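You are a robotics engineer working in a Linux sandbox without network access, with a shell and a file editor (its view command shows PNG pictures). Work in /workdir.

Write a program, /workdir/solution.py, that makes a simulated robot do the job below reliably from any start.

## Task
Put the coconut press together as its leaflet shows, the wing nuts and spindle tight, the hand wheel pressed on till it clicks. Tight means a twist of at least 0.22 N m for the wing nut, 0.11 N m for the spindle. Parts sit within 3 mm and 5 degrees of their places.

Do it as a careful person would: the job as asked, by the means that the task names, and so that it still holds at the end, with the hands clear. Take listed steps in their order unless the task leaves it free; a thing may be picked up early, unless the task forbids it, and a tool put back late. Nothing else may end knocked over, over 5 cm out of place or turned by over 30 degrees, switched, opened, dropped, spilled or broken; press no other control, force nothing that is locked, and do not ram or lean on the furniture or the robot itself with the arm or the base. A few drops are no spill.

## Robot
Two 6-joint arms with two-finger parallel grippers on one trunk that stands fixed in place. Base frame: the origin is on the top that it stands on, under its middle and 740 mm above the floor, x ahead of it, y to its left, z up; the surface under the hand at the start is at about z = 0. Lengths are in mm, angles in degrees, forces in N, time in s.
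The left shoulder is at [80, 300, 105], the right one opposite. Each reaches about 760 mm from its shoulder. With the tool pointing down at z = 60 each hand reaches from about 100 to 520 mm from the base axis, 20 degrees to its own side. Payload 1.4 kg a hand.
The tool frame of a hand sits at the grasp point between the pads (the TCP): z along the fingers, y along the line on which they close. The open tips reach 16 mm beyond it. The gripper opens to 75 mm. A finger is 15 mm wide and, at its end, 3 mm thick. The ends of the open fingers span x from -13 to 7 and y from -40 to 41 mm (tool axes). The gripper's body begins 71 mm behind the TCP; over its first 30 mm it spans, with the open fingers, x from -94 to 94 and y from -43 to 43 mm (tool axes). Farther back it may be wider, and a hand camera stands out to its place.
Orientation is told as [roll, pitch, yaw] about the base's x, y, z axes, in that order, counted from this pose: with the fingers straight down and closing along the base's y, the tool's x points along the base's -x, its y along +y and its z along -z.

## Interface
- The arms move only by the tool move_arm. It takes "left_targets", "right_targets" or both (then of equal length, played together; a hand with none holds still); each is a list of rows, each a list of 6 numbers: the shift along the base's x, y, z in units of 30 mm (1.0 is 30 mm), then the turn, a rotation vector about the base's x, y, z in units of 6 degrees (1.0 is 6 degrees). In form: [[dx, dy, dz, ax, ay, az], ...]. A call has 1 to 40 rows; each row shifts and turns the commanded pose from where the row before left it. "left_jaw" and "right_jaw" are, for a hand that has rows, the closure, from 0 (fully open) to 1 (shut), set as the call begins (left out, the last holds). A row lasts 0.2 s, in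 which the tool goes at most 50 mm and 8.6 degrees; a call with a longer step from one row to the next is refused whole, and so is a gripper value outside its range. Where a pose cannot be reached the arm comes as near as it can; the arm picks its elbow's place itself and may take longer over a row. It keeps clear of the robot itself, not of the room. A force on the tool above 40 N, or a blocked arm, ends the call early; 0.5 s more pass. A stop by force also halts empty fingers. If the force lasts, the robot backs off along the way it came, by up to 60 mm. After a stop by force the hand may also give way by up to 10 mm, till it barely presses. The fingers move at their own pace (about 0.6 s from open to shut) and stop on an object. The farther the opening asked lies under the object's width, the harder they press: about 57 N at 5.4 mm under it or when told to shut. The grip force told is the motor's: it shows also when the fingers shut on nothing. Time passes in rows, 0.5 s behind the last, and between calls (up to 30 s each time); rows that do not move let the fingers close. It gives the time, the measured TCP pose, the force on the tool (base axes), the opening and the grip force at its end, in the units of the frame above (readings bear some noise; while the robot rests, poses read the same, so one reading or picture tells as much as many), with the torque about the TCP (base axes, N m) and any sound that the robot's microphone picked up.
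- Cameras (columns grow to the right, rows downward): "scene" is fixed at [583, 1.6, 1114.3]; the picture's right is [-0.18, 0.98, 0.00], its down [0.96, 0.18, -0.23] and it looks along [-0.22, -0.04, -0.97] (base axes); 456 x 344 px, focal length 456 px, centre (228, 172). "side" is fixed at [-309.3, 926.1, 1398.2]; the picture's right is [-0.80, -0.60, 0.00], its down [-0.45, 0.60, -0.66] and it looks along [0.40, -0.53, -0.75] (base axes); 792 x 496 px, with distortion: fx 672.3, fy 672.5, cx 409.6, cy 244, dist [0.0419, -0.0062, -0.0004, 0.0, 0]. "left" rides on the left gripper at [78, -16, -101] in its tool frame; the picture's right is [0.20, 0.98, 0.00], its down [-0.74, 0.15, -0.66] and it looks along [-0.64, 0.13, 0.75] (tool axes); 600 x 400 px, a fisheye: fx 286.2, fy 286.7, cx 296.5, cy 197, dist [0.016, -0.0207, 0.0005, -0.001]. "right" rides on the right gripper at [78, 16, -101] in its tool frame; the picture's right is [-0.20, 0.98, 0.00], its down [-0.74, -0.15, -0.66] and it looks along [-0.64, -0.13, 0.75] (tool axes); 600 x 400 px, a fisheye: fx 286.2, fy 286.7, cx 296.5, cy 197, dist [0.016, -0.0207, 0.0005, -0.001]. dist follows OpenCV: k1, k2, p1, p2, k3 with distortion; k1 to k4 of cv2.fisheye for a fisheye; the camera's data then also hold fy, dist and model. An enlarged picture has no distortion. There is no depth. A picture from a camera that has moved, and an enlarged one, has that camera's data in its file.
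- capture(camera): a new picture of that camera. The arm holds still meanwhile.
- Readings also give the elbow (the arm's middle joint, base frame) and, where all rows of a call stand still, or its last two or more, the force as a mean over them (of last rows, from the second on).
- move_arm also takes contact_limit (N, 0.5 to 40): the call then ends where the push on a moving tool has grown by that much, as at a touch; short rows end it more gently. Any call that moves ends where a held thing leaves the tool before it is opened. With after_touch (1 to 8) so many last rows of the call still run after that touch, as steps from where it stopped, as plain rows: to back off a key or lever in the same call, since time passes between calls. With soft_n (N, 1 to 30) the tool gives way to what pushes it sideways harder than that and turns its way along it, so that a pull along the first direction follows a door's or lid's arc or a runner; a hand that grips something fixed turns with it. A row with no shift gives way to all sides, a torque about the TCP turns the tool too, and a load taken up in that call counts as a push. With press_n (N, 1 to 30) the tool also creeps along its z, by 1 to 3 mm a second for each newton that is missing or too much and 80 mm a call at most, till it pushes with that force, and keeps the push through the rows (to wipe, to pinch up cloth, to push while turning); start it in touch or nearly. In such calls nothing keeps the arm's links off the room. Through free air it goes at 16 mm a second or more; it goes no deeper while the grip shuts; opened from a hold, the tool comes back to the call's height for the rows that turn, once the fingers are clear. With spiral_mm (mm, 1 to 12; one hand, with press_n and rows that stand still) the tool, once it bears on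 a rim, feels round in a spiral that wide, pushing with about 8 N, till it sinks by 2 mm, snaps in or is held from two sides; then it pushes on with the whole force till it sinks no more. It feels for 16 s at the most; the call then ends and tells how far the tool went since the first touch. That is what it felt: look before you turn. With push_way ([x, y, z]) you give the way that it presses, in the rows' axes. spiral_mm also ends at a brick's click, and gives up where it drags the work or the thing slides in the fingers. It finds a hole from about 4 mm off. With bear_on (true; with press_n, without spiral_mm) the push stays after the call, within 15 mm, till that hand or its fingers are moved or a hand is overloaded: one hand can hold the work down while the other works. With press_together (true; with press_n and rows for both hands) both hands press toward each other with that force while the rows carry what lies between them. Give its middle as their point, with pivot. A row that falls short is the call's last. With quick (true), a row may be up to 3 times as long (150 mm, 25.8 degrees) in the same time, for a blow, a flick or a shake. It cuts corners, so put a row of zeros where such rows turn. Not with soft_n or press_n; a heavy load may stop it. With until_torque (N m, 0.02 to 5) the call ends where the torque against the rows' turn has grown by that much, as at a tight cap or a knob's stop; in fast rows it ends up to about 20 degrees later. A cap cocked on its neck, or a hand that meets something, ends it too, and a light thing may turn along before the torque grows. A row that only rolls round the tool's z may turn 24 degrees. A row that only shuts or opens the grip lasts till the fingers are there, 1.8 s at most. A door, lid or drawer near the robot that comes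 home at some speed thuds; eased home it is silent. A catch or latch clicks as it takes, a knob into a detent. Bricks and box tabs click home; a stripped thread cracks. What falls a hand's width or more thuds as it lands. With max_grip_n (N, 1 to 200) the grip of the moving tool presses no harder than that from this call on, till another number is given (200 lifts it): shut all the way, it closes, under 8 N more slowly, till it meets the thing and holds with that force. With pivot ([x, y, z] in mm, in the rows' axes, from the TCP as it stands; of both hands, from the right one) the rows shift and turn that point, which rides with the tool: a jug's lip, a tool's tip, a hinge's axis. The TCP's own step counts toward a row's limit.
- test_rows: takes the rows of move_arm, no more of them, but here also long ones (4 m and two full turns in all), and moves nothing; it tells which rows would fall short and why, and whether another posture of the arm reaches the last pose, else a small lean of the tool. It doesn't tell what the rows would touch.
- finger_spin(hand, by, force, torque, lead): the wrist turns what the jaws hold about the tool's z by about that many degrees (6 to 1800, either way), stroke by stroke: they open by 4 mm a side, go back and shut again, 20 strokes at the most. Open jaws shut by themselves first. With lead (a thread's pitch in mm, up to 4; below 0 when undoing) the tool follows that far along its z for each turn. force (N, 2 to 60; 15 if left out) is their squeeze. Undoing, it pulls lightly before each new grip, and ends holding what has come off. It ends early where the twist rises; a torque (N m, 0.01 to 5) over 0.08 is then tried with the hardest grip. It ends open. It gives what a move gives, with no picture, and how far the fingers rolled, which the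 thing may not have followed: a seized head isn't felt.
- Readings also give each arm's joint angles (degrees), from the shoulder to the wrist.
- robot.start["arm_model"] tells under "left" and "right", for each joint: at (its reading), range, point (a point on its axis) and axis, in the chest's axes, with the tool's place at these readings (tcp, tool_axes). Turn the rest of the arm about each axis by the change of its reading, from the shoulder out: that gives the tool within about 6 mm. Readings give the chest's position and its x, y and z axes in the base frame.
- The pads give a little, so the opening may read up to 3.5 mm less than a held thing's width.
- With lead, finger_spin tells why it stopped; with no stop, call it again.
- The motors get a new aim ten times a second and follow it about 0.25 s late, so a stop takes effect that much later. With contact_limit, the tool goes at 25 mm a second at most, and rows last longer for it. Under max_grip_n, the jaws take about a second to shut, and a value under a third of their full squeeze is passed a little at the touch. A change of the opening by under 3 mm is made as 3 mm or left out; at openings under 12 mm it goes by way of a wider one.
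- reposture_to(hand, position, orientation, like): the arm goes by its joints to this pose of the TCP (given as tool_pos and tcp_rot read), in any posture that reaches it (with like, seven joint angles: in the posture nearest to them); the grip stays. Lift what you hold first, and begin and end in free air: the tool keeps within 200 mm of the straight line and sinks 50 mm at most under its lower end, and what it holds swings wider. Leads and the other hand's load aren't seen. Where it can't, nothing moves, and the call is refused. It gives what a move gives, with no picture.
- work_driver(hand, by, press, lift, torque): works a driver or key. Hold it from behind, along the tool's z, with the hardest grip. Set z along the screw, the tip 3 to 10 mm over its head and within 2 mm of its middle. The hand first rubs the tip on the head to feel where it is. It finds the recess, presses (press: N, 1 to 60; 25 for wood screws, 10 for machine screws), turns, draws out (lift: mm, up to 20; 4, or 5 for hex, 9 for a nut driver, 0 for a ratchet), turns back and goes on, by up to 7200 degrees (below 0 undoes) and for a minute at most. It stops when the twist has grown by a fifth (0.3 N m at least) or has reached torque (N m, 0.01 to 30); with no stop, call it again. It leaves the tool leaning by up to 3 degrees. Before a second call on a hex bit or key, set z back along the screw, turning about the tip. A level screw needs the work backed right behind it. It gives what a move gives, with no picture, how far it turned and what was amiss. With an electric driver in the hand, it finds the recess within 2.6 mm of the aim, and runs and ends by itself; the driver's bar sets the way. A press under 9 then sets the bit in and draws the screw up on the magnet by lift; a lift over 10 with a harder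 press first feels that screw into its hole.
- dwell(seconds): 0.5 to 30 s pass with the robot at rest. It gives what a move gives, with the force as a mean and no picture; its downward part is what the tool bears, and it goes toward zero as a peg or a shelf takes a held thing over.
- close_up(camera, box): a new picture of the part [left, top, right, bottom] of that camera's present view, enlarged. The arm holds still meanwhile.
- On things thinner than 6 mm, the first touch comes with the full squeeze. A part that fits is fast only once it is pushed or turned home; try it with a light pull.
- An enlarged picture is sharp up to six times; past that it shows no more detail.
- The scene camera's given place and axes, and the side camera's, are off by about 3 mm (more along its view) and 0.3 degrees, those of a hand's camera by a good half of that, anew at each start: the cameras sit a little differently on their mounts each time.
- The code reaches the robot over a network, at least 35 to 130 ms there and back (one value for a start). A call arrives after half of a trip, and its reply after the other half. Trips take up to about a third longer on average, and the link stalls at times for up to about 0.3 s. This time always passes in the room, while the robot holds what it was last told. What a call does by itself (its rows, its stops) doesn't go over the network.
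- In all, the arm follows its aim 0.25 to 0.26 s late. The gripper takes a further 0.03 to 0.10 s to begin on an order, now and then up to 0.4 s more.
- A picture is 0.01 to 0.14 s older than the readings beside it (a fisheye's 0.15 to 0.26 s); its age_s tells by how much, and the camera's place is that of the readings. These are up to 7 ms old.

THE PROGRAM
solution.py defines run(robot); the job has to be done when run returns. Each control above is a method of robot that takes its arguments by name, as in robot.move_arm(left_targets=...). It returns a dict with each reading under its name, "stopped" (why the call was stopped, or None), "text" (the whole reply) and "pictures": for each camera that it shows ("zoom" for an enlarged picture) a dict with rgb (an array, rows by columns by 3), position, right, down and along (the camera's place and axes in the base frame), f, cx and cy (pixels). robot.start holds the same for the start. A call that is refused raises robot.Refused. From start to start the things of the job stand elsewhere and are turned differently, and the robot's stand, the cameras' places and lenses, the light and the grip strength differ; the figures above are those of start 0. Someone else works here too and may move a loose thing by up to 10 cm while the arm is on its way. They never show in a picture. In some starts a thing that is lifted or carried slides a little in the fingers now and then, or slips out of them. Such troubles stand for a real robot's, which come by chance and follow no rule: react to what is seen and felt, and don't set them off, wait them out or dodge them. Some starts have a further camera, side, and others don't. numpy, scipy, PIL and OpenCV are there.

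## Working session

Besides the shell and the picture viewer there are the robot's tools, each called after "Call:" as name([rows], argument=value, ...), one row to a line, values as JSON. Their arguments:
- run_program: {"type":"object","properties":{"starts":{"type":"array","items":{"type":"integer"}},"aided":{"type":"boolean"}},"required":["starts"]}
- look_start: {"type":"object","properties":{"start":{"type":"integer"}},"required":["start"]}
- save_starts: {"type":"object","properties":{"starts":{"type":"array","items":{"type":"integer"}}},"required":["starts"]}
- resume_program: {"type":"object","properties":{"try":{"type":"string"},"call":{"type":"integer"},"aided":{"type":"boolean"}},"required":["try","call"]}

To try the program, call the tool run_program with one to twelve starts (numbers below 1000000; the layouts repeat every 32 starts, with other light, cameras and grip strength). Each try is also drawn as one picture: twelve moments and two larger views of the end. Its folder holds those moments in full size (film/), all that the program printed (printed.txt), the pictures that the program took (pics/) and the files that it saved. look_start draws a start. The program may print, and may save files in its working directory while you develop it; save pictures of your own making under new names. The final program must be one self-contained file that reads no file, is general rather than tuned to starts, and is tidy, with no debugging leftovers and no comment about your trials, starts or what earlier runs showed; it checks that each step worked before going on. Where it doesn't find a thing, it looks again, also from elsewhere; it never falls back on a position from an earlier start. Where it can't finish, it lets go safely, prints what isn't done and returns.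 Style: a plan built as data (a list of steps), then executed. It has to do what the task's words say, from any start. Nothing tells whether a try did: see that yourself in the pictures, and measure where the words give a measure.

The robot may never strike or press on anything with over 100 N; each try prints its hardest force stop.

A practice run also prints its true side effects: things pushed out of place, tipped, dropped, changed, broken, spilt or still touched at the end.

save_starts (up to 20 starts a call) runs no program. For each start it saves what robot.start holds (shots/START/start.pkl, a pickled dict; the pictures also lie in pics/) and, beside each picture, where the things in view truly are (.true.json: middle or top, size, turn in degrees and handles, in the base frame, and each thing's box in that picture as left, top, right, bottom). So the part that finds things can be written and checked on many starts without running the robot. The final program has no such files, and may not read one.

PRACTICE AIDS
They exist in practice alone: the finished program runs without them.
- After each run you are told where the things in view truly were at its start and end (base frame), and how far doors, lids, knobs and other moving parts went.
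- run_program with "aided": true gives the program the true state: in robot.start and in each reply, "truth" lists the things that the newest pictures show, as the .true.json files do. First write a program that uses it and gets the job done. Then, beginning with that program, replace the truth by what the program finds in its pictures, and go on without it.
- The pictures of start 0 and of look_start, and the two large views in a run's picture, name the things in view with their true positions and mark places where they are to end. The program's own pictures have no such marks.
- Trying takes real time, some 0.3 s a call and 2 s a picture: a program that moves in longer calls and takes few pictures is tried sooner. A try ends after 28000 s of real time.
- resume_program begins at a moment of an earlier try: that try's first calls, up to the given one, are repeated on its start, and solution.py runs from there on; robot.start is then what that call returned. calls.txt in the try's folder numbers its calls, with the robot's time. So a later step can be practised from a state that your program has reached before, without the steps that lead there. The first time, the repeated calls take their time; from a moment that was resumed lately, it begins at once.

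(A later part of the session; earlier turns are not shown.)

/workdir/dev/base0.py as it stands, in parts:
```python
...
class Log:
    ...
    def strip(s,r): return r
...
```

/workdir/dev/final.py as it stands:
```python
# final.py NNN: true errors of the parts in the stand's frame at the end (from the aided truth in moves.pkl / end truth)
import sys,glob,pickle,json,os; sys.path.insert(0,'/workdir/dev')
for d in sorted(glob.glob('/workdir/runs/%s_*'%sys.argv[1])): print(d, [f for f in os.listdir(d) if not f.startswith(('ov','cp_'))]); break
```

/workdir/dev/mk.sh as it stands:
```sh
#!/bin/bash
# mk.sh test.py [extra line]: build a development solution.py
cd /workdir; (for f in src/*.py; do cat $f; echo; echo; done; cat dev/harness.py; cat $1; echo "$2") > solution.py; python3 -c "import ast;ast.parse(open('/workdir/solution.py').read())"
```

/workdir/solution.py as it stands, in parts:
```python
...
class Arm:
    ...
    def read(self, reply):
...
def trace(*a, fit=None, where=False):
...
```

```bash
cd /workdir && cat src/50_arm.py; cat dev/harness.py dev/tr.sh
```

```text
# ---------------------------------------------------------------- the arms

LINKS, BEND, TCP = np.array([264.0, 252.25, 73.98]), 13.755, np.array([44.0, 0.0, 166.33])
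LOW, HIGH = np.array([-145, -88, 25, -88, -88, -118.0]), np.array([145, 118, 175, 88, 88, 118.0])
OPENING, DOWN = 75.0, np.diag([-1.0, 1, -1])
REST = np.array([0, -45, 135, -25, 0, 0.0])
PARKED = {"left": REST + [45, 0, 0, 0, 0, 0], "right": REST}


def chain(q, base, links=LINKS):
    """Tool frames, wrist frames and the places of shoulder, elbow and wrist hinge, for joint angles q.

    The joints are: turn of the arm, shoulder, elbow, wrist pitch, wrist side, roll.
    """
    swing = spin(2, q[..., 0])
    pitch = [q[..., 1], q[..., 1] + q[..., 2] - BEND, q[..., 1] + q[..., 2] + q[..., 3]]
    points = [base + 20 * swing[..., 0]]
    for angle, length in zip(pitch, links):
        R = swing @ spin(1, angle)
        points.append(points[-1] + length * R[..., 2])
    tool = R @ spin(0, q[..., 4]) @ spin(2, q[..., 5])
    return frame(points[3] + tool @ TCP, tool), frame(points[3], R), points[:3]


def joints_for(T, base):
    """Joint angles for tool frames; NaN where they are out of reach."""
    W = T[..., :3, 3] - T[..., :3, :3] @ TCP - base
    swing = np.degrees(np.arctan2(W[..., 1], W[..., 0]))
    M = spin(2, -swing) @ T[..., :3, :3]
    pitch = (np.arctan2(M[..., 0, 2], M[..., 2, 2]) + np.pi / 2) % (2 * np.pi) - np.pi / 2
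    r = np.hypot(W[..., 0], W[..., 1]) - 20 - LINKS[2] * np.sin(pitch)
    z = W[..., 2] - LINKS[2] * np.cos(pitch)
    with np.errstate(invalid="ignore"):
        bend = np.arccos((r * r + z * z - LINKS[0] ** 2 - LINKS[1] ** 2) / (2 * LINKS[0] * LINKS[1]))
    lean = np.arctan2(r, z) - np.arctan2(LINKS[1] * np.sin(bend), LINKS[0] + LINKS[1] * np.cos(bend))
    lean, bend, pitch = np.degrees([lean, bend, pitch])
    return np.stack([swing, lean, bend + BEND, pitch - lean - bend - BEND,
                     np.degrees(np.arcsin(-M[..., 1, 2].clip(-1, 1))),
                     np.degrees(np.arctan2(M[..., 1, 0], M[..., 1, 1]))], -1)


class Drag:
    """How far the motors' aims have to lead the joints, for friction and for the load in the hand.

    The state holds corrections to the width and to the middle of each joint's dead band,
    the offset of the robot's own commanded pose from the aim, and the load in kg.
    """
    BAND, BAND_PER_TORQUE = np.array([0.46, 0.5, 0.47, 1.05, 1.01, 0.8]), np.array([0, 0.15, 0.14, 0.26, 0.29, 0])
    DROOP, STIFFNESS = np.array([0, 0.02, 0.04, 0.06, 0, 0]), np.array([100, 100, 90, 8, 8, 8.0])
    DRIFT = np.repeat([0.005, 0.03, 0.12, 0.02, 0], [6, 6, 3, 3, 1])

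    def __init__(self, arm):
        self.arm, self.x = arm, np.zeros(19)
        self.P = np.diag(np.repeat([0.12, 0.12, 0.6, 0.15, 0], [6, 6, 3, 3, 1]) ** 2)

    def model(self, q, way):
        """The usual lead of joints that turn that way at q, and how it depends on the state."""
        torques, J = self.arm.weight_torques(*q), self.arm.levers(q)[1]
        usual = way * (self.BAND + self.BAND_PER_TORQUE * np.abs(torques)) - self.DROOP * torques
        return usual, np.c_[np.diag(way), np.eye(6), inv(np.vstack([np.radians(J[:3]), J[3:]])), self.give(q, 9.81 * Z)]

    def give(self, q, force, point=np.zeros(3)):
        """The further lead at which a point of the tool exerts a force."""
        T, J = self.arm.levers(q)
        return np.degrees(J.T @ np.r_[force, np.cross(T[:3, :3] @ point, force)] / 1000 / self.STIFFNESS)

    def lead(self, q, way):
        usual, H = self.model(q, way * np.ones(6))
        return usual + H @ self.x

    def band(self, q, share=1.0):
        return self.lead(q, -share), self.lead(q, share)

    def reset(self, at, value, sigma):
        self.x[at], self.P[at], self.P[:, at] = value, 0, 0
        self.P[at, at] = np.square(sigma)

    def carry(self, load):
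        self.reset(18, load, load)

    def learn(self, q, way, lead):
        """Take in the lead with which the joints that were turned have come to rest in free air."""
        self.P += np.diag(self.DRIFT ** 2)
        H, miss = self.model(q, way)[1][way != 0], (lead - self.lead(q, way))[way != 0]
        surprise = miss @ np.linalg.solve(H @ self.P @ H.T + 0.23 ** 2 * np.eye(len(miss)), miss)
        trace("drag", surprise, miss, self.arm.force) if surprise > 25 else None
        if surprise > 45 and np.linalg.norm(self.arm.force) < 10:      # the robot has bent the path round itself
            self.P[12:18, 12:18] += np.diag(np.repeat([7, 2.5], 3) ** 2)
        spread = H @ self.P @ H.T
        noise = np.maximum(0.23 ** 2, miss ** 2 / 5 - np.diag(spread))
        gain = self.P @ H.T @ inv(spread + np.diag(noise))
        self.x, self.P = self.x + gain @ miss, self.P - gain @ H @ self.P
        aim = joints_for(nudge(chain(self.arm.aim, self.arm.base)[0], -self.x[12:18]), self.arm.base)
        if not np.isnan(aim).any():
            self.arm.aim, self.x[12:18] = aim, 0


class Arm:
    """One arm: where its tool truly is, and moves that allow for the friction in its soft joints."""
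    ERRORS = np.r_[1, 1.5, 1.5, 2.5, 2.5, 2.5,                 # zero points of the joints
                   0.02, 0.08, 0.08, 0.4, 0.4, 0.2,            # sag per N m
                   0.06, 0.03, 0.03, 0.05, 0.06, 0.06,         # backlash
                   4, 3, 2, 0.3, 0.5, 0.01,                    # place of the base
                   1.2, 1.2, 0.8]                              # link lengths
    BACKLASH = np.array([0.13, 0.02, 0.01, 0.05, 0.14, 0.1])
    WANDER = np.array([0.6, 0.6, 0.6, 0.13, 0.13, 0.13])
    JERK = np.array([0.07, 0.2, 0.25, 0.15, 0.13, 0.13])       # scatter of a small step

    def __init__(self, robot, name, belief):
        self.robot, self.name, self.belief = robot, name, belief
        axes = robot.start["arm_model"][name]["point"]
        self.base = np.array(robot.start["chest position"]) + [axes[0][0], axes[0][1], axes[1][2]]
        self.keys = [name + " joints", name + " wander"]
        belief.restart(self.keys[0], self.ERRORS)
        belief.restart(self.keys[1], self.WANDER)
        self.slack, self.q, self.other, self.calibrated = np.zeros(6), None, None, False
        self.held, self.width, self.opening, self.heard = None, 0.0, OPENING, ""
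        self.barred = []                                               # tool poses that did not work
        self.read(robot.start)
        self.aim, self.drag = self.q.copy(), Drag(self)
        self.camera = Thing(belief, name).put(inv(self.told) @ View(robot.start["pictures"][name]).pose,
                                              [1.8, 1.8, 1.8, 0.22, 0.22, 0.22], self)
        eye, along = self.camera.local[:3, 3], self.camera.local[:3, 2]
        self.camera_balls = np.vstack([row_of_balls((-15, 0, -120), eye - 15 * along, 8, 7),
                                       [(*(eye - 10 * along), 20)]])

    def read(self, reply):
        get = lambda key: reply[f"{self.name}_{key}"]
        roll, pitch, yaw = get("tcp_rot")
        self.told = frame(get("tool_pos"), spin(2, yaw) @ spin(1, pitch) @ spin(0, roll) @ DOWN)
        self.gap, self.squeeze = get("finger_gap"), get("grip_force")
        self.force = np.array(reply.get(self.name + "_mean force", get("force")))
        self.torque, self.reply = np.array(get("ft_torque")), reply
        self.heard += str(reply.get("heard", ""))
        self.passed(joints_for(self.told, self.base))

    def passed(self, q):
        if self.q is not None:
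            self.slack = (self.slack + (q - self.q) / 0.2).clip(-1, 1)
            keep = np.exp(-(np.abs(q - self.q) @ [6, 6, 5, 4, 3, 1.5]) / 200)
            self.belief.loosen(self.keys[1], self.WANDER * np.sqrt(1 - keep ** 2), keep)
        self.q = q

    def levers(self, q):
        """Tool frame, and its motion per radian of each joint (6 x 6; mm and radians)."""
        T, wrist, (shoulder, elbow, hinge) = chain(q, self.base)
        axes = np.array([Z, wrist[:3, 1], wrist[:3, 1], wrist[:3, 1], wrist[:3, 0], T[:3, 2]])
        pivots = np.array([self.base, shoulder, elbow, hinge, wrist[:3, 3], wrist[:3, 3]])
        return T, np.vstack([np.cross(axes, T[:3, 3] - pivots).T, axes.T])

    @functools.lru_cache(8)
    def weight_torques(self, *q):
        T, J = self.levers(np.array(q))
        down = np.array([0, 0, -0.00981])
        torques = J.T @ np.r_[down, np.cross(T[:3, :3] @ [-35, 0, -110], down)]
        upper, fore = np.sin(np.radians([q[1], q[1] + q[2] - BEND]))
        return torques + [0, 1.67 * fore + 4.5 * upper, 1.67 * fore, 0, 0, 0]

    def pose(self, q=None):
        """Where the tool truly is when the motors read q."""
        q, e = self.q if q is None else q, self.belief[self.keys[0]]
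        bent = q + e[:6] + e[6:12] * self.weight_torques(*q) - (self.BACKLASH + e[12:18]) * self.slack
        T = chain(bent, np.zeros(3), LINKS + e[24:])[0]
        return nudge(frame(self.base + e[18:21], rot(e[21:24])) @ T, self.belief[self.keys[1]])

    def readings_for(self, T):
        """The motor readings at which the tool truly is at T."""
        q = joints_for(T, self.base)
        for _ in range(4):
            if np.isnan(q).any():
                raise Trouble("out of reach")
            q = joints_for(nudge(chain(q, self.base)[0], between(self.pose(q), T)), self.base)
        if np.isnan(q).any():
            raise Trouble("out of reach")
        return q

    @property
    def bias(self):
        """True joint angles less the readings."""
        return self.belief[self.keys[0]][:6]

    def joints(self):
        """The true joint angles."""
        q = joints_for(self.pose(), self.base)
        return self.q + self.bias if np.isnan(q).any() else q

    def ease(self, q):
        """How far true joint angles stay from their limits, in degrees (NaN counts as far beyond)."""
        wrist = chain(q, self.base)[1][..., :2, 3] - self.base[:2]
        room = np.minimum(q - self.bias - LOW, HIGH - q + self.bias).min(-1)
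        return np.nan_to_num(np.minimum(room, (np.linalg.norm(wrist, axis=-1) - 90) / 4), nan=-99)

    def headroom(self, tool, up=Z):
        """How far the tool can go straight up from a frame."""
        lifts = np.arange(5, 125, 5)
        return 5.0 * np.argmin(np.r_[self.ease(joints_for(shifted(tool, np.outer(lifts, up)), self.base)) > 1, False])

    def hand(self, gap):
        return np.vstack([hand_balls(gap), self.camera_balls])

    def balls(self, q, gap):
        """The bulk of the arm for true joint angles q (one set or many); the last two are at the shoulder."""
        tool, wrist, (shoulder, elbow, hinge) = chain(q, self.base)
        links = [np.concatenate([a + (b - a) * t, np.full(a.shape[:-1] + (1,), 46)], -1)
                 for a, b in ((elbow, hinge), (shoulder, elbow)) for t in (1, 0.8, 0.6, 0.4, 0.2)]
        return np.concatenate([placed(tool, self.hand(gap)), placed(wrist, WRIST_BALLS), np.stack(links, -2)], -2)

    def bulk(self):
        """The bulk of the arm as it stands."""
        return self.balls(self.joints(), self.gap)

    def rows(self, aims):
        rows = []
        for last, aim in zip([self.aim, *aims], aims):
            for count in itertools.count(1):
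                poses = chain(np.linspace(last, aim, count + 1), self.base)[0]
                steps = np.array([between(a, b) for a, b in zip(poses, poses[1:])])
                if (np.linalg.norm(steps.reshape(-1, 2, 3), axis=2) < [48, 8.4]).all():
                    break
            rows += (steps / [30, 30, 30, 6, 6, 6]).tolist()
        return rows

    def reaches(self, path):
        """Will the robot let the arm go through these readings, and on by the lead at their end?"""
        lead = self.drag.lead(path[-1], np.sign(path[-1] - self.q))
        rows = self.rows([*path, path[-1] + lead])[:40]
        return "short" not in self.robot.test_rows(**{self.name + "_targets": rows})["text"]

    def send(self, aims, gap=None, **options):
        """Play the motors' aims, one for each row; false if the robot stopped the move."""
        aims = np.clip(aims, LOW + 0.3, HIGH - 0.3)
        rows = self.rows(aims)
        if gap is not None:
            options[self.name + "_jaw"] = float(np.clip(1 - gap / OPENING, 0, 1))
        for start in range(0, len(rows), 40):
            try:
                self.read(self.robot.move_arm(**{self.name + "_targets": rows[start:start + 40]}, **options))
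            except self.robot.Refused as refusal:
                raise Trouble(f"the robot refused a move: {refusal}")
            if self.reply["stopped"]:
                trace("stopped", self.reply["stopped"])
                for arm in (self, self.other):
                    arm.halted(self.reply)
                return False
            if "out of reach" in self.reply["text"]:
                self.halted(self.reply)
                raise Trouble(f"the {self.name} arm fell short")
        self.aim = aims[-1]
        return True

    def halted(self, reply):
        """After a stop the robot aims both arms at where they stand."""
        self.drag.reset(np.arange(12, 18), 0, np.repeat([3, 0.8] if reply is self.reply else [0.6, 0.15], 3))
        self.read(reply)
        self.aim = self.q.copy()

    def follow(self, path, pace=36, wait=0, still=1, free=True, **options):
        """Move through the readings in path at pace (mm a row), each aim leading its joint by the friction.

        A move through free air also shows how large that lead has to be.
        """
        path = np.vstack([self.q, path])
        run = np.r_[0, np.cumsum(np.abs(np.diff(path, axis=0) * [7, 7, 6, 5, 5, 5]).max(1))]
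        left, marks = 0.0, []
        while left < run[-1] - 0.5 or not marks:
            marks.insert(0, run[-1] - left)
            left += min(pace, 2.5 + 0.9 * left, 6 + 0.8 * (run[-1] - left))
        aims, last, turned_at, way = [], self.q, self.q, np.zeros(6)
        offset = (self.aim - self.q).clip(*self.drag.band(self.q, 1.2))
        for point in np.array([np.interp(marks, run, path[:, j]) for j in range(6)]).T:
            moving = np.abs(point - last) > 0.04
            now = np.where(moving, np.sign(point - last), way)
            turned_at, last, way = np.where(now != way, last, turned_at), np.where(moving, point, last), now
            offset = np.where(moving, self.drag.lead(point, way), offset)
            aims.append(last + offset)
        self.passed(turned_at)
        done = self.send([self.aim] * wait + aims + aims[-1:] * still, **options)
        if done and free:
            self.drag.learn(self.q, way * (np.abs(last - turned_at) > 0.25), self.aim - self.q)
        return done

    def correction(self, goal, point, tolerance):
        """The joint step that best takes the tool to goal, judged at a point of the tool; and how far off it is.

        Each joint that moves adds a jerk of its own, so only those move that do more good than harm.
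        """
        T, J = self.levers(self.q)
        lever, now = T[:3, :3] @ point, self.pose()
        J = np.vstack([np.radians(J[:3] + np.cross(J[3:].T, lever).T), J[3:]]) / tolerance[:, None]
        miss = np.r_[apply(goal, point) - apply(now, point), between(now, goal)[3:]] / tolerance
        choices = []
        for moved in itertools.product((0, 1), repeat=6):
            A = J * moved
            step = np.linalg.solve(A.T @ A + 0.02 * np.eye(6), A.T @ miss)
            jerk = self.JERK * np.where(step * (self.aim - self.q) > 0, 1, 1.4)
            choices.append((((miss - A @ step) ** 2).sum() + ((A * jerk) ** 2).sum() * 0.7, *step))
        return np.array(min(choices)[1:]), np.abs(miss).max()

    def settle(self, goal, point, tolerance, tries=6):
        """Correct the tool's pose in free air; gives the number of steps, and the miss in multiples of tolerance."""
        for count in range(tries + 1):
            step, off = self.correction(goal, point, np.array(tolerance))
            if off < 1 or not step.any() or count == tries:
                trace("settle", count, np.r_[apply(goal, point) - apply(self.pose(), point), between(self.pose(), goal)[3:]])
                return count, off
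            self.glide(self.q + step, pace=10)

    def glide(self, path, **options):
        if not self.follow(path, **options):
            raise Trouble("the arm was stopped: " + self.reply["stopped"])

    def line(self, goal, spacing=15):
        """Readings along the straight way from here to goal."""
        start, way = self.pose(), between(self.pose(), goal)
        count = int(max(np.linalg.norm(way[:3]) / spacing, np.linalg.norm(way[3:]) / 10)) + 1
        return [self.readings_for(nudge(start, way * (k + 1) / count)) for k in range(count)]

    def push(self, q, force, point):
        """Press down with a point of the tool that rests at the readings q; false if the robot stopped the move.

        Where the soft wrist cannot give that much, the push slants away from it.
        """
        T, _, (_, _, hinge) = chain(q, self.base)
        away = unit((apply(T, point) - hinge) * [1, 1, 0])
        for slant in np.arange(0, 0.4, 0.02):
            aim = q + self.drag.lead(q, 0) + self.drag.give(q, force * (slant * away - Z), point)
            if aim[3] < min(HIGH[3], q[3] + 20):
                break
        return self.send([*np.linspace(self.aim, aim, 4)[1:], aim, aim])

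    def jaws(self, gap, rows=2, **options):
        """Set the fingers, with the arm at ease."""
        return self.send([self.q + (self.aim - self.q).clip(*self.drag.band(self.q, 0.7))] * rows, gap, **options)

# ---- development harness
import pickle, time, traceback, os, sys
np.set_printoptions(precision=2, suppress=True, linewidth=250)
NM = {'press stand':'stand','drip pan':'pan','sieve disc':'sieve','pulp bag':'bag','press cylinder':'cylinder','piston':'piston','enamel beaker':'beaker','spindle block':'block','wing nut':'nut','crossbar':'crossbar','hand wheel':'wheel','spindle':'spindle','press leaflet':'leaflet'}
DEV = dict(n=0, t=0.0, ov=0, truth={}, t0=time.time(), file=None, moves=[], pic=0)
class Log:
    def __init__(s, robot, first=0):
        s.r = robot; s.start = robot.start; s.Refused = robot.Refused; s.spent = {}; DEV['n'] = first; s.note(robot.start)
    def note(s, r):
        DEV['t'] = r.get('time', DEV['t']); DEV['pic'] += len(r.get('pictures') or {})
        tr = r.get('truth') or []
        if isinstance(tr, dict): tr = tr.get('things', [])
        for nm in {t['name'] for t in tr}:
            if nm in NM: DEV['truth'][NM[nm]] = [(DEV['n'], t) for t in tr if t['name'] == nm]
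    def __getattr__(s, n):
        def f(**k):
            t = time.time(); r = getattr(s.r, n)(**k); a = s.spent.setdefault(n, [0, 0]); a[0] += 1; a[1] += time.time() - t
            DEV['n'] += 1; s.note(r)
            if n not in ('capture', 'close_up'):
                DEV['moves'].append((DEV['n'], n, k, {a: b for a, b in r.items() if a != 'pictures'}))
                for key in r:
                    if 'sound' in key or 'hear' in key: trace('SOUND', key, r[key])
            return r
        return f
    def save(s):
        pickle.dump(DEV['moves'], open('moves.pkl', 'wb')); print({k: (v[0], round(v[1])) for k, v in s.spent.items()}, 'real', round(time.time() - DEV['t0']), 'cpu', round(time.process_time()), 'sim', DEV['t'])
def fmt(a):
    if isinstance(a, (float, np.floating)): return '%.2f' % a
    if isinstance(a, (np.ndarray, tuple, list)):
        try: return '[' + ' '.join('%.2f' % v for v in np.ravel(np.array(a, float))) + ']'
        except Exception: pass
    return str(a)
def trace(*a, fit=None, where=False):
    if where: a += (' < '.join('%s:%d' % (x.name, x.lineno) for x in traceback.extract_tb(sys.exc_info()[2])[::-1][:6]),)
    if DEV['file'] is None: DEV['file'] = open('trace.txt', 'w')
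    tag = ''
    if fit is not None:
        DEV['ov'] += 1; tag = ' ov%04d' % DEV['ov']
        im = np.ascontiguousarray(fit.view.rgb.clip(0, 255).astype(np.uint8)[..., ::-1])
        p = fit.visible(fit.view, fit.pose, 7)[0]
        for u, v in fit.view.project(p): cv2.circle(im, (int(u * 16), int(v * 16)), 14, (0, 0, 255), -1, cv2.LINE_AA, 4)
        cv2.putText(im, '%d ' % DEV['ov'] + ' '.join(fmt(x) for x in a[:5]), (4, 16), 0, 0.55, (0, 255, 255), 1, cv2.LINE_AA)
        cv2.imwrite('ov%04d.jpg' % DEV['ov'], im, [cv2.IMWRITE_JPEG_QUALITY, 80])
    DEV['file'].write('%d %.0f ' % (DEV['n'], DEV['t']) + ' '.join(fmt(x) for x in a) + tag + '\n'); DEV['file'].flush()
def compare(world, names=None):
    for name, th in world.things.items():
        if names and name not in names: continue
        tr = DEV['truth'].get(name.split()[-1])
        if not th.known: trace('cmp', name, 'UNKNOWN'); continue
        T = th.pose(); c = apply(T, th.shape.centre)
        if not tr: trace('cmp', name, c, 'no truth'); continue
        n, t = min(tr, key=lambda e: np.linalg.norm(np.array(e[1]['centre']) - c))
        trace('cmp', name, c, 'err', c - t['centre'], 'yaw', yaw_of(T), t['yaw'], 'lean', lean_of(T), t['tilt'], 'at', n)
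def shared():
    d = {('g', k): v for k, v in globals().items() if isinstance(v, type) and v.__module__ == Shape.__module__}
    d.update({('k', k): v for k, v in KINDS.items()}); d.update({('s', k): v.shape for k, v in KINDS.items()})
    d.update({('m', 0): ARM_FOOT, ('m', 1): MAST}); return d
def checkpoint(obj, rb, tag):
    ids = {id(v): k for k, v in shared().items()}; ids[id(rb)] = ('r', 0)
    class P(pickle.Pickler):
        def persistent_id(s, o): return ids.get(id(o))
    for arm in obj.arms: arm.reply = {k: v for k, v in arm.reply.items() if k != 'pictures'}
    P(open('cp_%s.pkl' % tag.replace(' ', '_'), 'wb')).dump((DEV['n'], obj)); trace('CHECKPOINT', tag, DEV['n'])
def restore(path, rb):
    d = shared(); d['r', 0] = rb
    class U(pickle.Unpickler):
        def persistent_load(s, k): return d[k]
    DEV['n'], obj = U(open(path, 'rb')).load()
    W = obj.world
    if not hasattr(W, 'vain'): W.vain = collections.defaultdict(list); W.odd = np.zeros(AREA.shape[:2], bool)
    for t in W.things.values():
        if not hasattr(t, 'fallen'): t.fallen, t.last = False, None
    for a in W.arms:
        if not hasattr(a, 'width'): a.width = 0.0
    return obj
#!/bin/bash
# tr.sh run from to [width]: the trace between two patterns, without the looks
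grep -v -e ' look ' -e ' around ' -e examine -e ' find ' -e ' cmp ' -e ' stroke ' -e ' twist ' /workdir/runs/$1/trace.txt | sed -n "/$2/,/$3/p" | cut -c1-${4:-150}
```

```bash
cd /workdir && dev/mk.sh dev/t_drop.py "GATHER = False; CHANCE = 0.35" && cat > dev/final.sh <<'E'
#!/bin/bash
# build the final solution.py: src without the trace lines
cd /workdir; python3 - <<'P'
import glob, ast
parts = []
for f in sorted(glob.glob('src/*.py')):
    lines = [l for l in open(f).read().rstrip('\n').split('\n') if not l.strip().startswith('trace(')]
    parts.append('\n'.join(lines))
text = '\n\n\n'.join(parts) + '\n'
ast.parse(text); assert 'trace' not in text
open('${1:-solution.py}'.replace('${1:-solution.py}', __import__('os').environ.get('OUT', 'solution.py')), 'w').write(text)
P
E
chmod +x dev/final.sh; OUT=/tmp/final.py dev/final.sh && wc /tmp/final.py && awk 'length>120' /tmp/final.py | wc -l; python3 -m pyflakes /tmp/final.py 2>&1 | head
```

```text
python3.13: No module named pyflakesTraceback (most recent call last):
  File "<stdin>", line 7, in <module>
AssertionError
```

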